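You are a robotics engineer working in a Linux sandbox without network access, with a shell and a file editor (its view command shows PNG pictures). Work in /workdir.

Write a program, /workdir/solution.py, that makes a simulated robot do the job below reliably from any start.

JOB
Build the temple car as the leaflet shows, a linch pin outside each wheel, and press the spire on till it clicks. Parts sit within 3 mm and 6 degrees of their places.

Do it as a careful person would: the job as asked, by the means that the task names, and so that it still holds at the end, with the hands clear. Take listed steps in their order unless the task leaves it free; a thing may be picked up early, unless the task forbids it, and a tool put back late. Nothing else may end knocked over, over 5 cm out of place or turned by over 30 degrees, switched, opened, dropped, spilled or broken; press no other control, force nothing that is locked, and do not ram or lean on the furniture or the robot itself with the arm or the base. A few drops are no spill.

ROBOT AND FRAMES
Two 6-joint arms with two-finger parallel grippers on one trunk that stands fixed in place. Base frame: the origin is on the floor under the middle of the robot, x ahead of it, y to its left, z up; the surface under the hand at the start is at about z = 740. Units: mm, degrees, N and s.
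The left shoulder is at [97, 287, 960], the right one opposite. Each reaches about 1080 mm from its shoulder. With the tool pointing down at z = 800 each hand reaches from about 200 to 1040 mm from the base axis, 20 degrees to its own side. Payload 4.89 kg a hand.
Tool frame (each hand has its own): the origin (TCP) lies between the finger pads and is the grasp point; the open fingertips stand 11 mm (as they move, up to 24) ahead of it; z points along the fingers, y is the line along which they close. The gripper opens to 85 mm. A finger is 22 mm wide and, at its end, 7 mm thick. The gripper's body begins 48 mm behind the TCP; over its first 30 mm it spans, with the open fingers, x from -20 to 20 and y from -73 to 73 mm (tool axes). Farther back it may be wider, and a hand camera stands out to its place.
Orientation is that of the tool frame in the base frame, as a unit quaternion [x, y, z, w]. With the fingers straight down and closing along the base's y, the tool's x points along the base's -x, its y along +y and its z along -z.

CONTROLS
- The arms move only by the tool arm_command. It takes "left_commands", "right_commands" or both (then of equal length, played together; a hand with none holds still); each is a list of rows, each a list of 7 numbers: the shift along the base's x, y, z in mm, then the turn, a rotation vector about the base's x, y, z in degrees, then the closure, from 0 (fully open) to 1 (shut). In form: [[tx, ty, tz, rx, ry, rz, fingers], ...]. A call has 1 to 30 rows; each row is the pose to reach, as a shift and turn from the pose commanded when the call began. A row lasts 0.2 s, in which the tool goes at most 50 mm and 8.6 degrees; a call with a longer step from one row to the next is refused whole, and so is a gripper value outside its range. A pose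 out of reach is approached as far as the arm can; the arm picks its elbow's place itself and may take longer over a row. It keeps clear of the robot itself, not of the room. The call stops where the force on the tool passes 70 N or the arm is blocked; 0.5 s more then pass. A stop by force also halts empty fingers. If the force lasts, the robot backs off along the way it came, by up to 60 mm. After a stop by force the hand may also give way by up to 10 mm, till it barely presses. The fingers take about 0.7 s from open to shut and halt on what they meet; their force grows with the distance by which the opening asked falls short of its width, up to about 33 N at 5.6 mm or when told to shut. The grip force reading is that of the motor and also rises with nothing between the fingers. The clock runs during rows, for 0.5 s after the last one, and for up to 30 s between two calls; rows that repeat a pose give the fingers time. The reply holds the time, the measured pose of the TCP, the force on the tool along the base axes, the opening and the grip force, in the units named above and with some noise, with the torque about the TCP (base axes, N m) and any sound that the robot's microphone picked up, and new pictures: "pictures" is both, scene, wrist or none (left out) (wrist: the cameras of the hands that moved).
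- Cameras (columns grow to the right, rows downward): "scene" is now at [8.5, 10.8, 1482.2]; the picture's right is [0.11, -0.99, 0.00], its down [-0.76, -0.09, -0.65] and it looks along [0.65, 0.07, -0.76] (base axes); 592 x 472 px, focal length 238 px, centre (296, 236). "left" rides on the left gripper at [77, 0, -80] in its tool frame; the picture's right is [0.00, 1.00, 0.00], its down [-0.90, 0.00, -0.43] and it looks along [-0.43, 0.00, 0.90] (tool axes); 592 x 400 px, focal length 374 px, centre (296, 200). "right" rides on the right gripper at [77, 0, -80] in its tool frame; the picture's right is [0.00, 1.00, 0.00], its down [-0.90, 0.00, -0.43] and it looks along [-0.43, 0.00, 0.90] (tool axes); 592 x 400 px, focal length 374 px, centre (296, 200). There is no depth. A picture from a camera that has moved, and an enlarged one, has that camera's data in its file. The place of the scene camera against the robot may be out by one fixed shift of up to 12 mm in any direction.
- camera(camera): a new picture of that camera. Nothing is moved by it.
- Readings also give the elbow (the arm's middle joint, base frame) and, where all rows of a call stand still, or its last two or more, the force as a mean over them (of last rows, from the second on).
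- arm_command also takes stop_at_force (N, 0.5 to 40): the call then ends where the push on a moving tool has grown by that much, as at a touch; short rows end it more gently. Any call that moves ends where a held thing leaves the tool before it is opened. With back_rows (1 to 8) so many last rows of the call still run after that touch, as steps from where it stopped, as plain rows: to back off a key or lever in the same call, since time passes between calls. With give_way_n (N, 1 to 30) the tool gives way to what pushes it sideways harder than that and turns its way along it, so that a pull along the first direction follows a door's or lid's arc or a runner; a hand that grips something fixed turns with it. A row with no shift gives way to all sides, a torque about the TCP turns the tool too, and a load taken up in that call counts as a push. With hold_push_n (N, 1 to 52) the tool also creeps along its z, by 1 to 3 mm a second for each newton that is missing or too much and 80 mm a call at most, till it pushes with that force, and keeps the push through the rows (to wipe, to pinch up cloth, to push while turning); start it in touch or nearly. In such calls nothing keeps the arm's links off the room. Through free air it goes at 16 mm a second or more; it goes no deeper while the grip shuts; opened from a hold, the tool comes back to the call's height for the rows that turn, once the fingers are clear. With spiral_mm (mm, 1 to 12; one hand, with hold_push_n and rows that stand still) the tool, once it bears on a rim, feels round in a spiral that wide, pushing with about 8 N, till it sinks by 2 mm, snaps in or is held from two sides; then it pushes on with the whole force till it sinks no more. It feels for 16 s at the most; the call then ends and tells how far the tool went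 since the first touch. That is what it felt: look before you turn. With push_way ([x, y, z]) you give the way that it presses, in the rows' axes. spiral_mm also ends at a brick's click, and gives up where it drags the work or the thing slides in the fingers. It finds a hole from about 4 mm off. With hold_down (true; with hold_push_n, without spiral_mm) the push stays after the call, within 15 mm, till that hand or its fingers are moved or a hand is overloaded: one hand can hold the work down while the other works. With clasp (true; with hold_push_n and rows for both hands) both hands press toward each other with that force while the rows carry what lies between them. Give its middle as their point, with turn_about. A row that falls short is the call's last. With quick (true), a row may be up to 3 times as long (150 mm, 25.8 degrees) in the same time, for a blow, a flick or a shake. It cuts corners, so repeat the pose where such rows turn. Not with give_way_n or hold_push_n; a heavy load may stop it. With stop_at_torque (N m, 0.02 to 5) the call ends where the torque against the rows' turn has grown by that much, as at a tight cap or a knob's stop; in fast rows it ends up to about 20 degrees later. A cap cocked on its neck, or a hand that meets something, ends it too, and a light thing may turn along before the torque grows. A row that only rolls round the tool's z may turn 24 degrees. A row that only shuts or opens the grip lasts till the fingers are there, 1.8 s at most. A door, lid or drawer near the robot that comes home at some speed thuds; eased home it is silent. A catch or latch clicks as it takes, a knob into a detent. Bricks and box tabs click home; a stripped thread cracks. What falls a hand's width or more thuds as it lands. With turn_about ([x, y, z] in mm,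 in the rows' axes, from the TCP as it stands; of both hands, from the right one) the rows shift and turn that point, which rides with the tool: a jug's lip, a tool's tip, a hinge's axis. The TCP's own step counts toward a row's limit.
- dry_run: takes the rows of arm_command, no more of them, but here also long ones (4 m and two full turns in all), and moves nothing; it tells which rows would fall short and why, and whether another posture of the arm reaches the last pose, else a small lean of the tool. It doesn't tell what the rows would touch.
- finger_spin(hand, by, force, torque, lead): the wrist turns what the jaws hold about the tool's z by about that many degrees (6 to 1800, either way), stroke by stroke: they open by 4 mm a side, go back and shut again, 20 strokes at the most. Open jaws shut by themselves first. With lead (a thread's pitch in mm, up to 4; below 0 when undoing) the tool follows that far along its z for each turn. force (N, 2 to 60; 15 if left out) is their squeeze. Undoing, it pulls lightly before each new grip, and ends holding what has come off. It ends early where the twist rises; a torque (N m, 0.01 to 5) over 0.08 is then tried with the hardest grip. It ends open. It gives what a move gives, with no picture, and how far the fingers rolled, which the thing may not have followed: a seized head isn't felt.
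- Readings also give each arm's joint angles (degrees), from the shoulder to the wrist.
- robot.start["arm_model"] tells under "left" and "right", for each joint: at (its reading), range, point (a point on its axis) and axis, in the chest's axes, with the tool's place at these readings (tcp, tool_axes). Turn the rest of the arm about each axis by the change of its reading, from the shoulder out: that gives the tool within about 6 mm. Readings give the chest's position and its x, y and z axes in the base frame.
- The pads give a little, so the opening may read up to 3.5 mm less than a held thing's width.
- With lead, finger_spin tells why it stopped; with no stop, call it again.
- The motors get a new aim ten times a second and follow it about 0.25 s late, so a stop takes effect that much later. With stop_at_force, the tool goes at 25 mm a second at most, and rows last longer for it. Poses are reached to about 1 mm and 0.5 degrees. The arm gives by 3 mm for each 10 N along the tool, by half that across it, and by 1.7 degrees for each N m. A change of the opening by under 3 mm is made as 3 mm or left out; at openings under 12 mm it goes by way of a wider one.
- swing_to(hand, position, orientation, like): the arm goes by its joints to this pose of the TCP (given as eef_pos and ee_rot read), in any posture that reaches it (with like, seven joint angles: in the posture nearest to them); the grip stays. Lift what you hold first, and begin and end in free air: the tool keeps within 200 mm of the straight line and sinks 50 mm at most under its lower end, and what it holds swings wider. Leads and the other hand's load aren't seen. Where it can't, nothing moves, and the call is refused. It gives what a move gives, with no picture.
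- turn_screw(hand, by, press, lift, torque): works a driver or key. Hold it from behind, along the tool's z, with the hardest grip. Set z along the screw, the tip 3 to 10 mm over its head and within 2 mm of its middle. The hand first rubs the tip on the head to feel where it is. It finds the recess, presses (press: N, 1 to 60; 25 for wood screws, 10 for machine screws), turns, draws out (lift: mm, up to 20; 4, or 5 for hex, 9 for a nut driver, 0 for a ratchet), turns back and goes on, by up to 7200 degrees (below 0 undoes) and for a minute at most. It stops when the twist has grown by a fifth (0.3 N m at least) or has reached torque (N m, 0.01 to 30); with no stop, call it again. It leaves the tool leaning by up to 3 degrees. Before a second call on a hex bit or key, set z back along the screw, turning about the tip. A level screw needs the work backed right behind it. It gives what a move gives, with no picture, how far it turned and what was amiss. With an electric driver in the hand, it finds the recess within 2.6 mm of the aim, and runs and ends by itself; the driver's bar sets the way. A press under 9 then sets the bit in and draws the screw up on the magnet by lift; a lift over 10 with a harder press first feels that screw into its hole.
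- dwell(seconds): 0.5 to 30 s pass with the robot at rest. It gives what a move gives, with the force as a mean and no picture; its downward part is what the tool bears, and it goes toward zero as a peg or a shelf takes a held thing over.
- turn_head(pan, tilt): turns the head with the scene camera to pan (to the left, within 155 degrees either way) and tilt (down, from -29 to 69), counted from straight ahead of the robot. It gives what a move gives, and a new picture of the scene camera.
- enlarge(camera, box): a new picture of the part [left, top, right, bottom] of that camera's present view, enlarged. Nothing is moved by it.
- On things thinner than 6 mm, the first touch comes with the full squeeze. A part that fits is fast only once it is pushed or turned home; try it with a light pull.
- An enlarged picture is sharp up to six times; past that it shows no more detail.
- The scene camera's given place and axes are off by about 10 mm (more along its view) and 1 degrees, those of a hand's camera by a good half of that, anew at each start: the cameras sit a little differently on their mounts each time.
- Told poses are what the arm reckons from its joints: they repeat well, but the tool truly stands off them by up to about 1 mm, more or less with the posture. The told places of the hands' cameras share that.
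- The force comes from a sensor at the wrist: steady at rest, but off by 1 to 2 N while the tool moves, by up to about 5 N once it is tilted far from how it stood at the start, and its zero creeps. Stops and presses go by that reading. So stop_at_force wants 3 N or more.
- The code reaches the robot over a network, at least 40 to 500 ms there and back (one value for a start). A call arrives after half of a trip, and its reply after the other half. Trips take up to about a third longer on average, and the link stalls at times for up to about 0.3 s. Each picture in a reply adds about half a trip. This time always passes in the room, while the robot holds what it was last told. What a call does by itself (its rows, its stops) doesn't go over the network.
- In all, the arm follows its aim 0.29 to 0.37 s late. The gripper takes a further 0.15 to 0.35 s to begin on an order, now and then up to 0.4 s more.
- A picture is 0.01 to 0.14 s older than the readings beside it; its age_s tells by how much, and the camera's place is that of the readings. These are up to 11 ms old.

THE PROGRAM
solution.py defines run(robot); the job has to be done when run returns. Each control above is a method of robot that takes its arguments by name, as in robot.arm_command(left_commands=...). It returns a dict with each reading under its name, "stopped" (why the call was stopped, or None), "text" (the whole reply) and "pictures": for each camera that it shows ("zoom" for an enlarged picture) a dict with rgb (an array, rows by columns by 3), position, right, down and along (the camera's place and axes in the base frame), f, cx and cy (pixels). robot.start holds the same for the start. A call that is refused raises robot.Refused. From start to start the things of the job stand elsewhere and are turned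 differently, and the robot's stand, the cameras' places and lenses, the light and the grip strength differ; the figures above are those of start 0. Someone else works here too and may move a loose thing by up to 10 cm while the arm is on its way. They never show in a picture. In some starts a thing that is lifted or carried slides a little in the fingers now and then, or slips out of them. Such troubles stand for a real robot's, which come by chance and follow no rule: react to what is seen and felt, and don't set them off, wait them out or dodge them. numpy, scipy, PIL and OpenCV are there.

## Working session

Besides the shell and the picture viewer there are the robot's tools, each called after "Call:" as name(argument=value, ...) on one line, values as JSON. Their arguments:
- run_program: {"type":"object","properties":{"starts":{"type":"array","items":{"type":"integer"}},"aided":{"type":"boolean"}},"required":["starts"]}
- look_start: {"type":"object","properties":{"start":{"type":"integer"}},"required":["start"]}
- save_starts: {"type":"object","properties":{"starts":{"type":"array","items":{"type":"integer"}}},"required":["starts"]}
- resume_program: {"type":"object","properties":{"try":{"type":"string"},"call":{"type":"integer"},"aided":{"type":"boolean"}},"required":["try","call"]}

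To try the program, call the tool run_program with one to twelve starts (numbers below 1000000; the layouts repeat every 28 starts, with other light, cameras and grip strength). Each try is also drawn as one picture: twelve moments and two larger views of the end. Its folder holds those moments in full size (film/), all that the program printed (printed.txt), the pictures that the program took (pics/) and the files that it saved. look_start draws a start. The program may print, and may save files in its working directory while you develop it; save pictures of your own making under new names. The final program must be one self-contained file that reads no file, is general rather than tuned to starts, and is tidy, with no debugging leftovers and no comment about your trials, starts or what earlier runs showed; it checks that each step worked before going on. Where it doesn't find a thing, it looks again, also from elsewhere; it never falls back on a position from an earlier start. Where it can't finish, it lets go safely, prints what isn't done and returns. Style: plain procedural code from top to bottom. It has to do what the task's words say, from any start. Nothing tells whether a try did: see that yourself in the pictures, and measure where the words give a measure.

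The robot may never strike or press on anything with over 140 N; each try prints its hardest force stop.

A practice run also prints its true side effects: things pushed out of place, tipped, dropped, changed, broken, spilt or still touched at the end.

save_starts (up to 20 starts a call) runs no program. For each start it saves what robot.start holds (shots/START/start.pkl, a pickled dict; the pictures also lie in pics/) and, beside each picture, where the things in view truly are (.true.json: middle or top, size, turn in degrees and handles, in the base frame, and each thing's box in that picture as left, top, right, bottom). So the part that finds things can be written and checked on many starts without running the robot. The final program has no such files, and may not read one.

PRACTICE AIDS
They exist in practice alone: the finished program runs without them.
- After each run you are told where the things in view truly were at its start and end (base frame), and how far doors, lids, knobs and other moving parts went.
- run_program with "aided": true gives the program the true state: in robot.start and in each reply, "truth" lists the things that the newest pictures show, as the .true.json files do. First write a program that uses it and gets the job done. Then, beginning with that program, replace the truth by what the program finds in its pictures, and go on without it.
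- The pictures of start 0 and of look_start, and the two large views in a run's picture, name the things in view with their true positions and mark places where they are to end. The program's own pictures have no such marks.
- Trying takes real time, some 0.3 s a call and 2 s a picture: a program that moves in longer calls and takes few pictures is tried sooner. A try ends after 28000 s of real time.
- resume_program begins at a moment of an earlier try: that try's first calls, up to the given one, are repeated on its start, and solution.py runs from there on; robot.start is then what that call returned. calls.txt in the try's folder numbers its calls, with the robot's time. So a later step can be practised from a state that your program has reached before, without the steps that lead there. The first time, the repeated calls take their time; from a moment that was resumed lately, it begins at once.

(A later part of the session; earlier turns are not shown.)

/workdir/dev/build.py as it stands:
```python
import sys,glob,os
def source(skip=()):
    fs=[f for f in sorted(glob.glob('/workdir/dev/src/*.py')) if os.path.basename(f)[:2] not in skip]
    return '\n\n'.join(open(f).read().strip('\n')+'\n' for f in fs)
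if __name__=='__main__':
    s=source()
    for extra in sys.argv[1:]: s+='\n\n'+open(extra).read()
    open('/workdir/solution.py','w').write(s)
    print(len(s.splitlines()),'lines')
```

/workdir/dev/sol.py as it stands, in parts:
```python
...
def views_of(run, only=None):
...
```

Call:
run_program(starts=[84,85,86,87,88,89,90,91,92,93,94,95], aided=true)

```text
start 84: the program ran to its end; ended at 1166 s after 461 calls; force stops 0; side effects: none; picture: runs/028_start84/film.png
truly, at the start (base frame, mm): car body middle [580.0, 43.0, 779.0], turned -176.0 degrees; car wheel middle [802.0, 184.0, 768.0], turned -12.0 degrees; linch pin middle [761.0, 5.0, 746.0], turned 79.0 degrees; car pillar middle [530.0, 280.0, 787.0], turned -90.0 degrees; car wheel middle [524.0, 353.0, 768.0], turned 70.0 degrees; linch pin middle [690.0, 182.0, 746.0], turned 90.0 degrees; car pillar middle [590.0, 280.0, 787.0], turned -90.0 degrees; car wheel middle [713.0, -99.0, 768.0], turned 6.0 degrees; linch pin middle [737.0, 74.0, 746.0], turned -85.0 degrees; car pillar middle [530.0, -280.0, 787.0], turned -90.0 degrees; car wheel middle [683.0, -389.0, 768.0], turned -53.0 degrees; linch pin middle [768.0, -247.0, 746.0], turned -3.0 degrees; car pillar middle [590.0, -280.0, 787.0], turned -90.0 degrees; little brass urn middle [663.0, -175.0, 765.0], turned 16.0 degrees; car canopy middle [832.0, 407.0, 795.0], turned -59.0 degrees; green roof tier middle [806.0, -343.0, 752.0], turned 169.0 degrees
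truly, at the end (base frame, mm): car body middle [599.0, 62.0, 779.0], turned -175.0 degrees; car wheel middle [546.0, 11.0, 771.0], turned 5.0 degrees; linch pin middle [527.0, 10.0, 777.0], turned -9.0 degrees; car pillar middle [632.0, 34.0, 853.0], turned -115.0 degrees; car wheel middle [659.0, 20.0, 771.0], turned 5.0 degrees; linch pin middle [678.0, 22.0, 777.0], turned -101.0 degrees; car pillar middle [566.0, 90.0, 853.0], turned -101.0 degrees; car wheel middle [539.0, 103.0, 771.0], turned 5.0 degrees; linch pin middle [519.0, 102.0, 777.0], turned 109.0 degrees; car pillar middle [571.0, 28.0, 853.0], turned -70.0 degrees; little brass urn middle [599.0, 62.0, 831.0], turned 36.0 degrees; car canopy middle [600.0, 62.0, 943.0], turned -86.0 degrees; green roof tier middle [600.0, 63.0, 927.0], turned -156.0 degrees; red roof tier middle [600.0, 62.0, 951.0], turned -114.0 degrees; yellow roof tier middle [600.0, 62.0, 975.0], turned 104.0 degrees; brass spire middle [600.0, 62.0, 1010.0], turned -131.0 degrees
The temple car is built and its spire has clicked.

start 85: the program ran to its end; ended at 1126 s after 425 calls; force stops 0; side effects: none; picture: runs/028_start85/film.png
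truly, at the start (base frame, mm): car body middle [669.0, 11.0, 779.0], turned -92.0 degrees; car wheel middle [656.0, 377.0, 768.0], turned -11.0 degrees; linch pin middle [631.0, -108.0, 746.0], turned 111.0 degrees; car pillar middle [530.0, 280.0, 787.0], turned -90.0 degrees; car wheel middle [696.0, 188.0, 768.0], turned -80.0 degrees; linch pin middle [493.0, 135.0, 746.0], turned -72.0 degrees; car pillar middle [590.0, 280.0, 787.0], turned -90.0 degrees; car wheel middle [539.0, -131.0, 768.0], turned -118.0 degrees; linch pin middle [650.0, -284.0, 746.0], turned -43.0 degrees; car pillar middle [530.0, -280.0, 787.0], turned -90.0 degrees; car wheel middle [489.0, 55.0, 768.0], turned 13.0 degrees; linch pin middle [824.0, 4.0, 746.0], turned -28.0 degrees; car pillar middle [590.0, -280.0, 787.0], turned -90.0 degrees; little brass urn middle [818.0, 171.0, 765.0], turned -13.0 degrees; car canopy middle [802.0, 410.0, 795.0], turned -88.0 degrees; green roof tier middle [611.0, -427.0, 752.0], turned -105.0 degrees
truly, at the end (base frame, mm): car body middle [686.0, 40.0, 779.0], turned -92.0 degrees; car wheel middle [733.0, 95.0, 771.0], turned -91.0 degrees; linch pin middle [729.0, -37.0, 777.0], turned 173.0 degrees; car pillar middle [716.0, 8.0, 853.0], turned -121.0 degrees; car wheel middle [638.0, -15.0, 771.0], turned -92.0 degrees; linch pin middle [637.0, -35.0, 777.0], turned -178.0 degrees; car pillar middle [656.0, 72.0, 853.0], turned -107.0 degrees; car wheel middle [642.0, 98.0, 771.0], turned -92.0 degrees; car pillar middle [653.0, 10.0, 853.0], turned -92.0 degrees; car wheel middle [730.0, -18.0, 771.0], turned 88.0 degrees; car pillar middle [717.0, 70.0, 853.0], turned -76.0 degrees; little brass urn middle [685.0, 39.0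, 831.0], turned -31.0 degrees; car canopy middle [686.0, 41.0, 943.0], turned 179.0 degrees; green roof tier middle [686.0, 42.0, 927.0], turned -62.0 degrees; red roof tier middle [686.0, 42.0, 951.0], turned -64.0 degrees; yellow roof tier middle [686.0, 42.0, 975.0], turned -21.0 degrees
The temple car is built and its spire has clicked.

start 86: the program ran to its end; ended at 1213 s after 434 calls; force stops 0; side effects: none; picture: runs/028_start86/film.png
truly, at the start (base frame, mm): car body middle [735.0, 12.0, 779.0], turned -19.0 degrees; car wheel middle [750.0, 167.0, 769.0], turned 11.0 degrees; linch pin middle [567.0, 42.0, 746.0], turned 58.0 degrees; car pillar middle [630.0, 280.0, 787.0], turned -90.0 degrees; car wheel middle [903.0, 153.0, 768.0], turned 142.0 degrees; linch pin middle [779.0, 433.0, 746.0], turned -47.0 degrees; car pillar middle [690.0, 280.0, 787.0], turned -90.0 degrees; car wheel middle [810.0, -182.0, 768.0], turned -91.0 degrees; linch pin middle [911.0, -69.0, 746.0], turned -20.0 degrees; car pillar middle [630.0, -280.0, 787.0], turned -90.0 degrees; car wheel middle [636.0, -233.0, 768.0], turned 103.0 degrees; linch pin middle [758.0, -284.0, 746.0], turned -67.0 degrees; car pillar middle [690.0, -280.0, 787.0], turned -90.0 degrees; little brass urn middle [808.0, 171.0, 765.0], turned 95.0 degrees; car canopy middle [812.0, 305.0, 795.0], turned 127.0 degrees; green roof tier middle [878.0, -301.0, 752.0], turned 174.0 degrees
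truly, at the end (base frame, mm): car body middle [714.0, 10.0, 779.0], turned 5.0 degrees; car wheel middle [774.0, -31.0, 771.0], turned -175.0 degrees; linch pin middle [786.0, 62.0, 777.0], turned -83.0 degrees; car pillar middle [685.0, -23.0, 853.0], turned -116.0 degrees; car wheel middle [654.0, 52.0, 771.0], turned -175.0 degrees; linch pin middle [634.0, 49.0, 777.0], turned 1.0 degrees; car pillar middle [742.0, 44.0, 853.0], turned -101.0 degrees; car wheel middle [766.0, 61.0, 771.0], turned 5.0 degrees; linch pin middle [793.0, -30.0, 777.0], turned -69.0 degrees; car pillar middle [748.0, -18.0, 853.0], turned -70.0 degrees; car wheel middle [662.0, -40.0, 771.0], turned -175.0 degrees; car pillar middle [681.0, 39.0, 853.0], turned -70.0 degrees; little brass urn middle [713.0, 10.0, 831.0], turned 99.0 degrees; car canopy middle [714.0, 10.0, 943.0], turned 95.0 degrees; green roof tier middle [714.0, 9.0, 927.0], turned -168.0 degrees; red roof tier middle [715.0, 9.0, 951.0], turned 73.0 degrees
The temple car is built and its spire has clicked.

start 87: the program ran to its end; ended at 1435 s after 552 calls; force stops 0; side effects: none; picture: runs/028_start87/film.png
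truly, at the start (base frame, mm): car body middle [673.0, 74.0, 779.0], turned 179.0 degrees; car wheel middle [525.0, 390.0, 768.0], turned -105.0 degrees; linch pin middle [729.0, -45.0, 746.0], turned 160.0 degrees; car pillar middle [530.0, 330.0, 787.0], turned -90.0 degrees; car wheel middle [790.0, 188.0, 768.0], turned -87.0 degrees; linch pin middle [540.0, 142.0, 746.0], turned -148.0 degrees; car pillar middle [590.0, 330.0, 787.0], turned -90.0 degrees; car wheel middle [770.0, -222.0, 768.0], turned -76.0 degrees; linch pin middle [676.0, -157.0, 746.0], turned -1.0 degrees; car pillar middle [530.0, -230.0, 787.0], turned -90.0 degrees; car wheel middle [674.0, -397.0, 768.0], turned 9.0 degrees; linch pin middle [634.0, -92.0, 746.0], turned -69.0 degrees; car pillar middle [590.0, -230.0, 787.0], turned -90.0 degrees; little brass urn middle [724.0, 245.0, 766.0], turned 48.0 degrees; car canopy middle [880.0, 424.0, 795.0], turned 7.0 degrees; green roof tier middle [803.0, -327.0, 752.0], turned 48.0 degrees
truly, at the end (base frame, mm): car body middle [681.0, 45.0, 779.0], turned -173.0 degrees; linch pin middle [763.0, 10.0, 777.0], turned -158.0 degrees; car wheel middle [743.0, 7.0, 771.0], turned -173.0 degrees; linch pin middle [612.0, -10.0, 777.0], turned 96.0 degrees; car pillar middle [655.0, 10.0, 853.0], turned -112.0 degrees; car wheel middle [620.0, 83.0, 771.0], turned -173.0 degrees; car pillar middle [646.0, 72.0, 853.0], turned -67.0 degrees; car wheel middle [632.0, -8.0, 771.0], turned 7.0 degrees; linch pin middle [601.0, 80.0, 777.0], turned 113.0 degrees; car pillar middle [716.0, 18.0, 853.0], turned -83.0 degrees; little brass urn middle [681.0, 45.0, 831.0], turned 26.0 degrees; car canopy middle [682.0, 45.0, 943.0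], turned 8.0 degrees; green roof tier middle [682.0, 45.0, 927.0], turned 71.0 degrees; red roof tier middle [682.0, 45.0, 951.0], turned -82.0 degrees; yellow roof tier middle [683.0, 45.0, 975.0], turned 102.0 degrees; brass spire middle [682.0, 45.0, 1010.0], turned -98.0 degrees
Setback: stopped in row 7 (right hand): the held thing left the tool; the commanded pose is now the measured one
Setback: stopped in row 15 (right hand): the held thing left the tool; the commanded pose is now the measured one
The temple car is built and its spire has clicked.

start 88: the program ran to its end; ended at 1274 s after 470 calls; force stops 0; side effects: none; picture: runs/028_start88/film.png
truly, at the start (base frame, mm): car body middle [633.0, 36.0, 779.0], turned -7.0 degrees; car wheel middle [532.0, 301.0, 768.0], turned -62.0 degrees; linch pin middle [503.0, 9.0, 746.0], turned -125.0 degrees; car pillar middle [530.0, 230.0, 787.0], turned -90.0 degrees; car wheel middle [780.0, -54.0, 768.0], turned -133.0 degrees; linch pin middle [747.0, 226.0, 746.0], turned 69.0 degrees; car pillar middle [590.0, 230.0, 787.0], turned -90.0 degrees; car wheel middle [695.0, -362.0, 768.0], turned -101.0 degrees; linch pin middle [619.0, -421.0, 746.0], turned 52.0 degrees; car pillar middle [530.0, -330.0, 787.0], turned -90.0 degrees; car wheel middle [660.0, -171.0, 768.0], turned 161.0 degrees; linch pin middle [544.0, -92.0, 746.0], turned 14.0 degrees; car pillar middle [590.0, -330.0, 787.0], turned -90.0 degrees; little brass urn middle [491.0, -57.0, 765.0], turned 32.0 degrees; car canopy middle [662.0, 375.0, 795.0], turned -34.0 degrees; green roof tier middle [869.0, -353.0, 752.0], turned -75.0 degrees
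truly, at the end (base frame, mm): car body middle [653.0, -4.0, 779.0], turned -7.0 degrees; car wheel middle [591.0, -43.0, 771.0], turned -7.0 degrees; linch pin middle [723.0, -59.0, 777.0], turned -96.0 degrees; car pillar middle [627.0, 31.0, 853.0], turned 95.0 degrees; car wheel middle [703.0, -57.0, 771.0], turned -7.0 degrees; linch pin middle [583.0, 52.0, 777.0], turned 81.0 degrees; car wheel middle [603.0, 49.0, 771.0], turned -7.0 degrees; linch pin middle [572.0, -40.0, 777.0], turned 49.0 degrees; car pillar middle [680.0, -39.0, 853.0], turned -82.0 degrees; car pillar middle [619.0, -31.0, 853.0], turned -67.0 degrees; little brass urn middle [653.0, -4.0, 831.0], turned 25.0 degrees; car canopy middle [654.0, -4.0, 943.0], turned -97.0 degrees; green roof tier middle [654.0, -4.0, 927.0], turned -52.0 degrees; red roof tier middle [654.0, -4.0, 951.0], turned 53.0 degrees; yellow roof tier middle [654.0, -3.0, 975.0], turned 70.0 degrees; brass spire middle [654.0, -4.0, 1010.0], turned -68.0 degrees
Setback: stopped in row 10 (right hand): the held thing left the tool; the commanded pose is now the measured one
The temple car is built and its spire has clicked.

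start 89: the program ran to its end; ended at 1148 s after 462 calls; force stops 0; side effects: none; picture: runs/028_start89/film.png
truly, at the start (base frame, mm): car body middle [735.0, -25.0, 779.0], turned 10.0 degrees; car wheel middle [593.0, 168.0, 768.0], turned -35.0 degrees; linch pin middle [814.0, 227.0, 746.0], turned -92.0 degrees; car pillar middle [630.0, 230.0, 787.0], turned -90.0 degrees; car wheel middle [891.0, 217.0, 768.0], turned 21.0 degrees; linch pin middle [712.0, 285.0, 746.0], turned 47.0 degrees; car pillar middle [690.0, 230.0, 787.0], turned -90.0 degrees; car wheel middle [641.0, -208.0, 768.0], turned 106.0 degrees; linch pin middle [666.0, -385.0, 746.0], turned 119.0 degrees; car pillar middle [630.0, -330.0, 787.0], turned -90.0 degrees; car wheel middle [917.0, -487.0, 768.0], turned 58.0 degrees; linch pin middle [918.0, -391.0, 746.0], turned -163.0 degrees; car pillar middle [690.0, -330.0, 787.0], turned -90.0 degrees; little brass urn middle [598.0, -42.0, 765.0], turned 83.0 degrees; car canopy middle [925.0, 316.0, 795.0], turned 86.0 degrees; green roof tier middle [788.0, -352.0, 752.0], turned 136.0 degrees
truly, at the end (base frame, mm): car body middle [735.0, -44.0, 779.0], turned -2.0 degrees; car pillar middle [705.0, -12.0, 853.0], turned -107.0 degrees; car wheel middle [680.0, 3.0, 771.0], turned 178.0 degrees; car wheel middle [677.0, -88.0, 771.0], turned 178.0 degrees; car pillar middle [703.0, -74.0, 853.0], turned -77.0 degrees; little brass urn middle [735.0, -44.0, 831.0], turned 81.0 degrees; car canopy middle [735.0, -45.0, 943.0], turned 88.0 degrees; green roof tier middle [735.0, -45.0, 927.0], turned 165.0 degrees; red roof tier middle [735.0, -44.0, 951.0], turned -123.0 degrees; yellow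 roof tier middle [735.0, -44.0, 975.0], turned -166.0 degrees; brass spire middle [735.0, -45.0, 1010.0], turned 58.0 degrees
The temple car is built and its spire has clicked.

start 90: the program ran to its end; ended at 1329 s after 513 calls; force stops 0; side effects: none; picture: runs/028_start90/film.png
truly, at the start (base frame, mm): car body middle [841.0, -94.0, 779.0], turned 13.0 degrees; car wheel middle [691.0, -140.0, 768.0], turned -127.0 degrees; linch pin middle [836.0, 47.0, 746.0], turned -152.0 degrees; car pillar middle [680.0, 180.0, 787.0], turned -90.0 degrees; car wheel middle [726.0, 96.0, 769.0], turned -58.0 degrees; linch pin middle [987.0, -7.0, 746.0], turned -47.0 degrees; car pillar middle [740.0, 180.0, 787.0], turned -90.0 degrees; car wheel middle [696.0, -606.0, 768.0], turned 122.0 degrees; linch pin middle [827.0, -334.0, 746.0], turned 117.0 degrees; car pillar middle [680.0, -380.0, 787.0], turned -90.0 degrees; car wheel middle [1007.0, -79.0, 768.0], turned -3.0 degrees; linch pin middle [809.0, -487.0, 746.0], turned -103.0 degrees; car pillar middle [740.0, -380.0, 787.0], turned -90.0 degrees; little brass urn middle [652.0, -42.0, 765.0], turned 113.0 degrees; car canopy middle [932.0, 225.0, 795.0], turned -95.0 degrees; green roof tier middle [960.0, -436.0, 752.0], turned -115.0 degrees
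truly, at the end (base frame, mm): car body middle [780.0, -132.0, 779.0], turned -10.0 degrees; car pillar middle [744.0, -157.0, 853.0], turned -115.0 degrees; car wheel middle [716.0, -167.0, 771.0], turned 170.0 degrees; car pillar middle [755.0, -95.0, 853.0], turned -71.0 degrees; car wheel middle [733.0, -76.0, 771.0], turned -10.0 degrees; linch pin middle [714.0, -72.0, 777.0], turned -98.0 degrees; little brass urn middle [779.0, -132.0, 831.0], turned 87.0 degrees; car canopy middle [780.0, -131.0, 943.0], turned -10.0 degrees; green roof tier middle [781.0, -131.0, 927.0], turned -97.0 degrees; red roof tier middle [780.0, -131.0, 951.0], turned -147.0 degrees; yellow roof tier middle [780.0, -131.0, 975.0], turned -140.0 degrees; brass spire middle [780.0, -131.0, 1010.0], turned 51.0 degrees
Setback: the fingers shut to 32 mm on the red tier
The temple car is built and its spire has clicked.

start 91: the program ran to its end; ended at 1297 s after 514 calls; force stops 0; side effects: none; picture: runs/028_start91/film.png
truly, at the start (base frame, mm): car body middle [702.0, -5.0, 779.0], turned 90.0 degrees; car wheel middle [487.0, -179.0, 768.0], turned -147.0 degrees; linch pin middle [633.0, 229.0, 746.0], turned 13.0 degrees; car pillar middle [530.0, 180.0, 787.0], turned -90.0 degrees; car wheel middle [827.0, 336.0, 768.0], turned 97.0 degrees; linch pin middle [589.0, 33.0, 746.0], turned -123.0 degrees; car pillar middle [590.0, 180.0, 787.0], turned -90.0 degrees; car wheel middle [534.0, -29.0, 768.0], turned -30.0 degrees; linch pin middle [746.0, -176.0, 746.0], turned 111.0 degrees; car pillar middle [530.0, -380.0, 787.0], turned -90.0 degrees; car wheel middle [610.0, -192.0, 768.0], turned -53.0 degrees; linch pin middle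 [704.0, -347.0, 746.0], turned 63.0 degrees; car pillar middle [590.0, -380.0, 787.0], turned -90.0 degrees; little brass urn middle [530.0, -248.0, 765.0], turned -21.0 degrees; car canopy middle [782.0, 214.0, 795.0], turned -30.0 degrees; green roof tier middle [532.0, -527.0, 752.0], turned 99.0 degrees
truly, at the end (base frame, mm): car body middle [661.0, -83.0, 779.0], turned 78.0 degrees; car wheel middle [628.0, -19.0, 771.0], turned -102.0 degrees; car wheel middle [695.0, -148.0, 771.0], turned -102.0 degrees; linch pin middle [600.0, -148.0, 777.0], turned 92.0 degrees; car pillar middle [638.0, -46.0, 853.0], turned -102.0 degrees; car wheel middle [718.0, -38.0, 771.0], turned -102.0 degrees; linch pin middle [691.0, -167.0, 777.0], turned 93.0 degrees; car pillar middle [625.0, -108.0, 853.0], turned -57.0 degrees; car wheel middle [605.0, -129.0, 771.0], turned 78.0 degrees; little brass urn middle [662.0, -83.0, 831.0], turned -3.0 degrees; car canopy middle [662.0, -83.0, 943.0], turned -12.0 degrees; green roof tier middle [663.0, -84.0, 927.0], turned 149.0 degrees; red roof tier middle [662.0, -83.0, 951.0], turned 161.0 degrees; yellow roof tier middle [662.0, -83.0, 975.0], turned 92.0 degrees; brass spire middle [662.0, -83.0, 1010.0], turned -163.0 degrees
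Setback: stopped in row 11 (left hand): the held thing left the tool; the commanded pose is now the measured one
Setback: stopped in row 14 (right hand): the held thing left the tool; the commanded pose is now the measured one
The temple car is built and its spire has clicked.

start 92: the program ran to its end; ended at 1280 s after 512 calls; force stops 0; side effects: none; picture: runs/028_start92/film.png
truly, at the start (base frame, mm): car body middle [780.0, -57.0, 779.0], turned -92.0 degrees; car wheel middle [667.0, 154.0, 768.0], turned -166.0 degrees; linch pin middle [736.0, 348.0, 746.0], turned 94.0 degrees; car pillar middle [630.0, 230.0, 787.0], turned -90.0 degrees; car wheel middle [882.0, 93.0, 768.0], turned -119.0 degrees; linch pin middle [653.0, 36.0, 746.0], turned -67.0 degrees; car pillar middle [690.0, 230.0, 787.0], turned -90.0 degrees; car wheel middle [695.0, -386.0, 768.0], turned 139.0 degrees; linch pin middle [739.0, 98.0, 746.0], turned 173.0 degrees; car pillar middle [630.0, -330.0, 787.0], turned -90.0 degrees; car wheel middle [720.0, -205.0, 768.0], turned 25.0 degrees; linch pin middle [902.0, -143.0, 746.0], turned 13.0 degrees; car pillar middle [690.0, -330.0, 787.0], turned -90.0 degrees; little brass urn middle [655.0, -44.0, 765.0], turned 9.0 degrees; car canopy middle [843.0, 306.0, 795.0], turned 175.0 degrees; green roof tier middle [883.0, -437.0, 752.0], turned 87.0 degrees
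truly, at the end (base frame, mm): car body middle [778.0, -54.0, 779.0], turned -91.0 degrees; car wheel middle [731.0, -110.0, 771.0], turned -91.0 degrees; car wheel middle [823.0, -111.0, 771.0], turned -90.0 degrees; linch pin middle [824.0, 21.0, 777.0], turned -18.0 degrees; car pillar middle [633.0, 99.0, 748.0], turned -92.0 degrees; car wheel middle [733.0, 3.0, 771.0], turned -91.0 degrees; linch pin middle [733.0, 23.0, 777.0], turned 2.0 degrees; car pillar middle [746.0, -85.0, 853.0], turned -59.0 degrees; car wheel middle [824.0, 4.0, 771.0], turned -91.0 degrees; car pillar middle [747.0, -22.0, 853.0], turned -46.0 degrees; little brass urn middle [777.0, -54.0, 831.0], turned 12.0 degrees; car canopy middle [778.0, -54.0, 943.0], turned 179.0 degrees; green roof tier middle [779.0, -54.0, 927.0], turned 118.0 degrees; red roof tier middle [778.0, -54.0, 951.0], turned -35.0 degrees; yellow roof tier middle [779.0, -54.0, 975.0], turned 99.0 degrees; brass spire middle [779.0, -54.0, 1010.0], turned 44.0 degrees
Setback: stopped in row 16 (right hand): the held thing left the tool; the commanded pose is now the measured one
Setback: stopped in row 16 (right hand): the held thing left the tool; the commanded pose is now the measured one
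The temple car is built and its spire has clicked.

start 93: the program ran to its end; ended at 1389 s after 540 calls; force stops 0; side effects: none; picture: runs/028_start93/film.png
truly, at the start (base frame, mm): car body middle [757.0, -9.0, 779.0], turned 103.0 degrees; car wheel middle [830.0, 306.0, 768.0], turned -178.0 degrees; linch pin middle [815.0, 118.0, 746.0], turned 83.0 degrees; car pillar middle [580.0, 280.0, 787.0], turned -90.0 degrees; car wheel middle [691.0, 238.0, 768.0], turned -131.0 degrees; linch pin middle [739.0, 181.0, 746.0], turned 116.0 degrees; car pillar middle [640.0, 280.0, 787.0], turned -90.0 degrees; car wheel middle [752.0, -243.0, 768.0], turned 5.0 degrees; linch pin middle [685.0, -295.0, 746.0], turned 127.0 degrees; car pillar middle [580.0, -280.0, 787.0], turned -90.0 degrees; car wheel middle [755.0, -405.0, 768.0], turned -52.0 degrees; linch pin middle [619.0, -204.0, 747.0], turned 52.0 degrees; car pillar middle [640.0, -280.0, 787.0], turned -90.0 degrees; little brass urn middle [554.0, 110.0, 765.0], turned -177.0 degrees; car canopy middle [787.0, 421.0, 795.0], turned 51.0 degrees; green roof tier middle [607.0, -380.0, 752.0], turned 96.0 degrees
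truly, at the end (base frame, mm): car body middle [699.0, -50.0, 779.0], turned 103.0 degrees; car wheel middle [731.0, 15.0, 771.0], turned 103.0 degrees; car pillar middle [723.0, -13.0, 853.0], turned -109.0 degrees; linch pin middle [638.0, 13.0, 777.0], turned 17.0 degrees; car pillar middle [662.0, -27.0, 853.0], turned -107.0 degrees; car wheel middle [667.0, -115.0, 771.0], turned 103.0 degrees; linch pin middle [672.0, -134.0, 777.0], turned 17.0 degrees; car pillar middle [676.0, -87.0, 853.0], turned -76.0 degrees; car wheel middle [642.0, -5.0, 771.0], turned -77.0 degrees; linch pin middle [726.0, 34.0, 777.0], turned 177.0 degrees; little brass urn middle [699.0, -50.0, 831.0], turned 167.0 degrees; car canopy middle [700.0, -50.0, 943.0], turned 13.0 degrees; green roof tier middle [700.0, -50.0, 927.0], turned 119.0 degrees; red roof tier middle [700.0, -49.0, 951.0], turned 164.0 degrees; yellow roof tier middle [700.0, -50.0, 975.0], turned 103.0 degrees; brass spire middle [700.0, -50.0, 1010.0], turned -168.0 degrees
Setback: stopped in row 6 (left hand): the held thing left the tool; the commanded pose is now the measured one
Setback: stopped in row 7 (left hand): the held thing left the tool; the commanded pose is now the measured one
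Setback: stopped in row 9 (left hand): the held thing left the tool; the commanded pose is now the measured one
Setback: the pillar cannot be got at where it lies
The temple car is built and its spire has clicked.

start 94: the program ran to its end; ended at 1105 s after 442 calls; force stops 0; side effects: none; picture: runs/028_start94/film.png
truly, at the start (base frame, mm): car body middle [710.0, -21.0, 779.0], turned 80.0 degrees; car wheel middle [629.0, 345.0, 768.0], turned -27.0 degrees; linch pin middle [722.0, 313.0, 746.0], turned 142.0 degrees; car pillar middle [530.0, 230.0, 787.0], turned -90.0 degrees; car wheel middle [861.0, 212.0, 768.0], turned -130.0 degrees; linch pin middle [786.0, 137.0, 746.0], turned 77.0 degrees; car pillar middle [590.0, 230.0, 787.0], turned -90.0 degrees; car wheel middle [670.0, -172.0, 768.0], turned 14.0 degrees; linch pin middle [921.0, -335.0, 746.0], turned -150.0 degrees; car pillar middle [530.0, -330.0, 787.0], turned -90.0 degrees; car wheel middle [540.0, -29.0, 768.0], turned -91.0 degrees; car pillar middle [590.0, -330.0, 787.0], turned -90.0 degrees; little brass urn middle [714.0, 123.0, 765.0], turned -51.0 degrees; car canopy middle [827.0, 344.0, 795.0], turned 37.0 degrees; green roof tier middle [788.0, -448.0, 752.0], turned -3.0 degrees; red roof tier middle [702.0, 225.0, 752.0], turned 11.0 degrees
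truly, at the end (base frame, mm): car body middle [710.0, -21.0, 779.0], turned 80.0 degrees; car wheel middle [765.0, 27.0, 771.0], turned -100.0 degrees; car pillar middle [684.0, 14.0, 853.0], turned -100.0 degrees; car wheel middle [674.0, 43.0, 771.0], turned 80.0 degrees; car pillar middle [674.0, -47.0, 853.0], turned -115.0 degrees; car wheel middle [746.0, -84.0, 771.0], turned 80.0 degrees; linch pin middle [769.0, 46.0, 777.0], turned 79.0 degrees; car pillar middle [746.0, 5.0, 853.0], turned -85.0 degrees; car wheel middle [655.0, -69.0, 771.0], turned -100.0 degrees; linch pin middle [677.0, 62.0, 777.0], turned -13.0 degrees; car pillar middle [735.0, -56.0, 853.0], turned -70.0 degrees; little brass urn middle [710.0, -21.0, 831.0], turned -45.0 degrees; car canopy middle [710.0, -21.0, 943.0], turned -10.0 degrees; green roof tier middle [710.0, -20.0, 927.0], turned 35.0 degrees; red roof tier middle [710.0, -21.0, 951.0], turned -13.0 degrees; yellow roof tier middle [710.0, -20.0, 975.0], turned 157.0 degrees
The temple car is built and its spire has clicked.

start 95: the program ran to its end; ended at 1091 s after 438 calls; force stops 0; side effects: none; picture: runs/028_start95/film.png
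truly, at the start (base frame, mm): car body middle [664.0, -62.0, 779.0], turned 93.0 degrees; car wheel middle [793.0, 62.0, 768.0], turned 23.0 degrees; linch pin middle [734.0, -204.0, 746.0], turned 84.0 degrees; car pillar middle [580.0, 230.0, 787.0], turned -90.0 degrees; car wheel middle [617.0, 99.0, 768.0], turned -34.0 degrees; linch pin middle [637.0, 379.0, 746.0], turned -105.0 degrees; car pillar middle [640.0, 230.0, 787.0], turned -90.0 degrees; car wheel middle [770.0, -381.0, 768.0], turned -135.0 degrees; linch pin middle [590.0, -402.0, 746.0], turned -12.0 degrees; car pillar middle [580.0, -330.0, 787.0], turned -90.0 degrees; car wheel middle [644.0, -239.0, 769.0], turned 86.0 degrees; linch pin middle [805.0, -6.0, 746.0], turned 178.0 degrees; car pillar middle [640.0, -330.0, 787.0], turned -90.0 degrees; little brass urn middle [702.0, 76.0, 765.0], turned 159.0 degrees; car canopy middle [836.0, 306.0, 795.0], turned -14.0 degrees; green roof tier middle [743.0, -506.0, 752.0], turned -73.0 degrees
truly, at the end (base frame, mm): car body middle [663.0, -61.0, 779.0], turned 93.0 degrees; car wheel middle [620.0, -120.0, 771.0], turned 93.0 degrees; linch pin middle [713.0, -134.0, 777.0], turned -88.0 degrees; car wheel middle [614.0, -7.0, 771.0], turned -87.0 degrees; linch pin middle [614.0, 12.0, 777.0], turned 13.0 degrees; car pillar middle [630.0, -32.0, 853.0], turned -102.0 degrees; car wheel middle [712.0, -115.0, 771.0], turned -87.0 degrees; linch pin middle [621.0, -139.0, 777.0], turned -179.0 degrees; car pillar middle [633.0, -94.0, 853.0], turned -72.0 degrees; car wheel middle [706.0, -2.0, 771.0], turned -87.0 degrees; linch pin middle [706.0, 17.0, 777.0], turned 18.0 degrees; little brass urn middle [663.0, -62.0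, 831.0], turned 161.0 degrees; car canopy middle [664.0, -62.0, 943.0], turned -87.0 degrees; green roof tier middle [664.0, -63.0, 927.0], turned -42.0 degrees; red roof tier middle [665.0, -62.0, 951.0], turned -26.0 degrees; yellow roof tier middle [663.0, -61.0, 975.0], turned -157.0 degrees
Setback: the pin cannot be got at where it lies
The temple car is built and its spire has clicked.
```

```bash
cd /workdir/dev; cat lf.sh; grep -n "== step pillar" ../runs/028_start92/log.txt | head -3; awk '$1>640 && $1<1080' ../runs/028_start92/log.txt | grep -v -E " confirm | car (body|canopy)|score .* for |^  [a-z]" | cut -c1-170 | grep -v -- "->" | head -90
```

```text
#!/bin/bash
# filtered log: lf.sh RUN [from clock] [to clock]
grep -v -E -e 'score [0-9]+ for' -e ' -> ' -e confirm -e '^  [a-z]' -e ' cal ' -e ' car (body|canopy) ' -e '== step' -e ' seek ' -e ' leaflet ' -e ' survey' /workdir/runs/$1/log.txt | awk -v a=${2:-0} -v b=${3:-99999} '$1+0>=a && $1+0<=b' | sed -e 's/  */ /g' | cut -c1-${W:-125}
393: 832.3 c324 v112 == step pillar
406: 861.4 c338 v117 == step pillar
420: 890.9 c352 v122 == step pillar
 641.7 c247 v88 pick right pin [ 901.8 -143.1  745.5] give gap 6.32 open 15.8 yaw -76.47 slant 0.0
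 650.9 c251 v89 load right right pin share 0.86 59 moved [-0.22 -0.08  0.13] [-0.   -0.73 -0.32] w 4.8
 650.9 c251 v89 meeting right [735. 127. 815.] [0.01 0.7  0.71] [ 0.   -0.7   0.71]
 661.4 c254 v90 load right right pin share 1.0 57 moved [-0.3  -0.24  0.55] [-0.    0.03  1.49] w 4.8
 666.4 c256 v91 load right left pin share 0.97 34 moved [-0.92 -0.71 -0.1 ] [-0.    1.53  0.69] w 4.8
 675.8 c261 v92 load left left pin share 0.67 58 moved [-0.72 -0.27  0.16] [ 0.42  1.17 -0.12] w 12.0
 685.3 c264 v93 mount left pin 6 gap 3.24 yaw -90.85
 694.4 c267 v94 insert pin (0, 0) out 0.14 at [0.36 0.07] F [0.3 0.4 0.2]
 698.3 c270 v95 seated pin 6 share 0.97 n 34 score 1.82 at [ 0.69  1.01 -2.19] tilt 1.3
 698.3 c270 v95 == step pin
 698.3 c270 v95 move aside pin [652.  36. 745.] 2
 710.6 c273 v96 pick right pin [652.9  36.8 745.5] spare gap 27.62 open 46 yaw -66.95 slant 0.0
 720.7 c277 v97 load right right pin share 1.0 72 moved [ 0.07 -0.06 -0.75] [0.04 0.   0.19] w 34.8
 720.7 c277 v97 put down pin [640.18  48.7  745.82]
 723.2 c279 v98 load right right pin share 0.97 72 moved [-0.1   0.06  0.12] [ 0.03  0.   -0.01] w 34.8
 731.9 c284 v99 == step pin
 738.0 c286 v100 pick right pin [626.2  38.7 745.5] give gap 10.11 open 15.8 yaw -149.23 slant 0.0
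 747.1 c290 v101 load right right pin share 0.85 55 moved [-0.51 -0.05  0.71] [-0.    0.07 -0.15] w 4.4
 747.1 c290 v101 meeting right [735. 127. 816.] [0.   0.71 0.71] [-0.   -0.71  0.71]
 753.9 c292 v102 load right right pin share 0.98 49 moved [-0.01 -0.03  0.12] [-0.    0.57  0.06] w 4.4
 758.9 c294 v103 load right left pin share 0.83 35 moved [-0.76 -0.83 -0.06] [0.   0.59 1.03] w 4.4
 768.4 c299 v104 load left left pin share 0.72 54 moved [-0.06 -0.06 -0.84] [ 0.31  1.45 -0.12] w 11.6
 781.7 c303 v105 mount left pin 5 gap 1.54 yaw 89.08
 791.2 c306 v106 insert pin (0, 0) out 0.0 at [-0.59 -0.31] F [-0.2  0.  -0.1]
 795.2 c309 v107 seated pin 5 share 0.94 n 34 score 1.81 at [-0.55 -1.21 -2.26] tilt 1.3
 795.2 c309 v107 == step urn
 806.5 c312 v108 pick right urn [655.5 -43.6 765. ] mount gap 22.04 open 42.5 yaw 180.0 slant 0.0
 816.8 c316 v109 load right right urn share 0.65 93 moved [ 0.7  -0.15 -0.91] [-0.22  0.93  0.05] w 31.2
 820.8 c318 v110 mount right urn 8 gap 3.85 yaw 179.36
 824.1 c320 v111 load right right urn share 0.49 87 moved [-0.17  0.09  0.38] [-0.11 -2.27 -0.04] w 31.2
 828.0 c321 v111 insert urn (0, 0) out 0.98 at [0.31 0.1 ] F [-0.3 -0.2  2.7]
 832.3 c324 v112 seated urn 8 share 0.50 n 42 score 1.24 at [ 0.2  -0.02 -3.66] tilt 0.1
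 832.3 c324 v112 == step pillar
 836.8 c326 v113 pick right pillar [ 630.1 -330.1  786.5] mount gap 39.39 open 26.8 yaw 165.0 slant 0.0
 846.2 c330 v114 load right right pillar share 0.83 213 moved [ 0.02 -0.12 -0.6 ] [-0.04  0.3   0.  ] w 15.2
 849.8 c332 v115 mount right pillar 11 gap 32.42 yaw -165.72
 853.6 c334 v116 load right right pillar share 0.85 204 moved [ 0.55  0.02 -0.74] [ 0.01 -0.08 -0.  ] w 15.2
 856.9 c335 v116 insert pillar (0, 0) out 1.14 at [-0.33 -0.21] F [ 0.1 -0.4  2.8]
 861.4 c338 v117 seated pillar 11 share 0.91 n 157 score 1.65 at [0.08 0.32 2.52] tilt 0.3
 861.4 c338 v117 == step pillar
 865.2 c340 v118 pick right pillar [ 690.1 -330.2  786.5] mount gap 40.0 open 26.8 yaw 180.0 slant 0.0
 874.2 c344 v119 load right right pillar share 0.82 222 moved [-0.31 -0.06 -0.26] [ 0.02 -0.11  0.  ] w 15.6
 877.9 c346 v120 mount right pillar 9 gap 30.31 yaw -135.67
 883.6 c348 v121 load right right pillar share 0.69 234 moved [-0.11 -0.05  0.31] [-0.06  0.3   0.  ] w 15.6
 887.0 c349 v121 insert pillar (0, 0) out 0.36 at [-0.07 -0.46] F [-0.3  0.3  0.1]
 890.9 c352 v122 seated pillar 9 share 0.82 n 159 score 1.46 at [ 0.27 -0.11  1.1 ] tilt 0.3
 890.9 c352 v122 == step pillar
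 894.8 c354 v123 pick right pillar [630.2 230.6 786.5] mount gap 30.17 open 26.8 yaw -135.0 slant 0.0
 904.0 c358 v124 load right right pillar share 0.76 225 moved [ 0.28 -0.34 -0.45] [ 0.5   0.21 -0.03] w 15.2
 910.4 c360 v125 mount right pillar 12 gap 28.21 yaw -165.73
 913.0 c362 v126 load right right pillar share 0.86 181 moved [0.11 0.18 1.39] [-0.32 -0.59 -0.04] w 15.2
 916.2 c363 v126 insert pillar (0, 0) out 1.07 at [-0.35 -0.1 ] F [-0.7  0.2  2.4]
 920.4 c366 v127 seated pillar 12 share 0.94 n 139 score 1.65 at [0.17 0.09 3.01] tilt 0.3
 925.0 c369 v129 seated pillar 12 share 0.83 n 219 score 1.58 at [-0.28 -0.53  0.67] tilt 0.2
 925.0 c369 v129 == step pillar
 934.1 c372 v130 pick left pillar [689.3 230.1 786.5] mount gap 40.0 open 26.8 yaw 135.0 slant 0.0
 943.7 c376 v131 load left left pillar share 0.88 204 moved [-0.34  0.19 -0.22] [-0.25  0.16  0.01] w 15.2
 947.4 c378 v132 mount left pillar 10 gap 30.19 yaw 134.34
 952.9 c380 v133 load left left pillar share 0.86 193 moved [ 0.1 -0.  -0. ] [-0.02  0.14  0.  ] w 15.2
 956.4 c381 v133 insert pillar (0, 0) out -0.16 at [0.19 0.11] F [0.4 0.2 0.4]
 960.5 c384 v134 seated pillar 10 share 0.91 n 133 score 1.61 at [0.46 0.04 0.66] tilt 0.2
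 960.5 c384 v134 == step canopy
 977.6 c391 v137 seated wheel 0 share 0.77 n 255 score 1.56 at [1.72 0.13 0.37] tilt 0.6
 977.6 c391 v137 seated wheel 1 share 0.85 n 261 score 1.70 at [1.6  0.15 1.32] tilt 0.5
 977.6 c391 v137 seated wheel 2 share 0.70 n 311 score 1.45 at [-1.77 -0.17  0.77] tilt 0.7
 977.6 c391 v137 seated wheel 3 share 0.80 n 192 score 1.57 at [-1.63 -0.16 -0.  ] tilt 0.4
 977.6 c391 v137 seated pin 4 share 0.85 n 71 score 1.45 at [ 0.06 -1.06 -1.64] tilt 1.4
 977.6 c391 v137 seated pin 5 share 0.89 n 72 score 1.54 at [-0.22 -1.33 -1.53] tilt 1.6
 977.6 c391 v137 seated pin 6 share 0.50 n 62 score 0.89 at [ 0.2   0.25 -2.28] tilt 1.0
 977.6 c391 v137 seated pin 7 share 0.96 n 79 score 1.62 at [-0.22  0.62 -1.  ] tilt 0.9
 977.6 c391 v137 seated urn 8 share 0.77 n 97 score 1.49 at [ 0.71 -0.57  0.5 ] tilt 1.2
 977.6 c391 v137 seated pillar 9 share 0.84 n 493 score 1.45 at [ 0.71  0.22 -0.19] tilt 0.2
 977.6 c391 v137 seated pillar 10 share 0.83 n 457 score 1.48 at [ 0.37  0.45 -0.15] tilt 0.3
 977.6 c391 v137 seated pillar 11 share 0.88 n 410 score 1.51 at [ 0.11  0.08 -0.16] tilt 0.2
 977.6 c391 v137 seated pillar 12 share 0.89 n 401 score 1.58 at [ 0.17 -0.09 -0.16] tilt 0.3
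 977.6 c391 v137 == step canopy
 982.8 c393 v138 pick left canopy [843.1 306.6 794.7] mount gap 40.0 open 21 yaw -94.79 slant 15.0
 992.2 c397 v139 load left left canopy share 0.99 184 moved [ 0.69  0.06 -0.23] [ 0.04 -0.04 -0.39] w 10.0
 997.9 c399 v140 mount left canopy 13 gap 40.0 yaw -91.1
1002.1 c401 v141 load left left canopy share 0.99 185 moved [ 0.16 -0.01 -0.23] [-0.04 -0.06  0.1 ] w 10.0
1002.1 c402 v141    stop: stopped in row 10 (left hand): the force on the tool changed by as much as was asked; the commanded  {'left': [0.3, 0.3, 0.4]}
1002.1 c402 v141    heard: thud
1005.3 c402 v141 insert canopy (0, 0) out 5.9 at [0.46 0.11] F [0.1 0.  0.3]
1010.8 c405 v142 mount left canopy 13 gap 40.0 yaw -91.05
1014.9 c407 v143 load left left canopy share 0.95 211 moved [-1.58  1.49 -3.05] [-2.59 -3.94 14.01] w 9.6
1014.9 c408 v143    stop: stopped in row 12 (left hand): the force on the tool changed by as much as was asked; the commanded  {'left': [0.2, 0.3, 0.5]}
1018.7 c408 v143 insert canopy (0, 0) out 2.6 at [-0.45 -1.17] F [0.3 0.1 0.7]
1022.9 c411 v144 seated canopy 13 share 0.99 n 299 score 1.96 at [ 0.35 -0.64  1.26] tilt 0.3
1022.9 c411 v144 == step green tier
1032.1 c414 v145 pick right green tier [ 883.8 -437.1  751.6] mount gap 40.0 open 63 yaw -150.0 slant 0.0
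```

```bash
cd /workdir/dev; export OMP_NUM_THREADS=1; cat v.py | head -30; cat > /tmp/a.py <<'E'
from sol import *
vs=views_of('028_start92')
for k in (134,137,139,140,141,142,143,144):
    d=vs[k]; print(k,d['clock'],d['caller'][-3:])
    for t in d['truth'] or []:
        if 'pillar' in t['name'] and 'rack' not in t['name'] or 'canopy' in t['name'] or 'body' in t['name']: print('    ',t['name'],t.get('middle'),t.get('turn',t.get('yaw')), t.get('size'))
E
python3 - < /tmp/a.py; python3 v.py 028_start92 140,141,142,143 0.8
```

```text
import sys
from sol import *
# v.py run idx[,idx..] [scale] : overlay of the things known at each view
run=sys.argv[1]; idx=[int(i) for i in sys.argv[2].split(',')]; sc=float(sys.argv[3]) if len(sys.argv)>3 else 1
V=views_of(run,idx); ims=[]
for i in idx:
    v=V[i]; restore(v)
    for t in v.things:
        if t.state=='held' and np.linalg.norm((v.tool@t.hold)[:3,3]-t.T[:3,3])<60: t.T=v.tool@t.hold
    near=[t for t in v.things if t.name!='leaflet' and inside(v,project(v,middle(t)),-150) and (middle(t)-v.T[:3,3])@v.T[:3,2]>30]
    ims.append(overlay(v,near) if '-n' not in sys.argv else v.rgb)
sheet(ims,'/workdir/tmp/v.png',2 if len(ims)<5 else 3,sc,idx)Traceback (most recent call last):
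  File "<stdin>", line 4, in <module>
TypeError: 'Bag' object is not subscriptable
```

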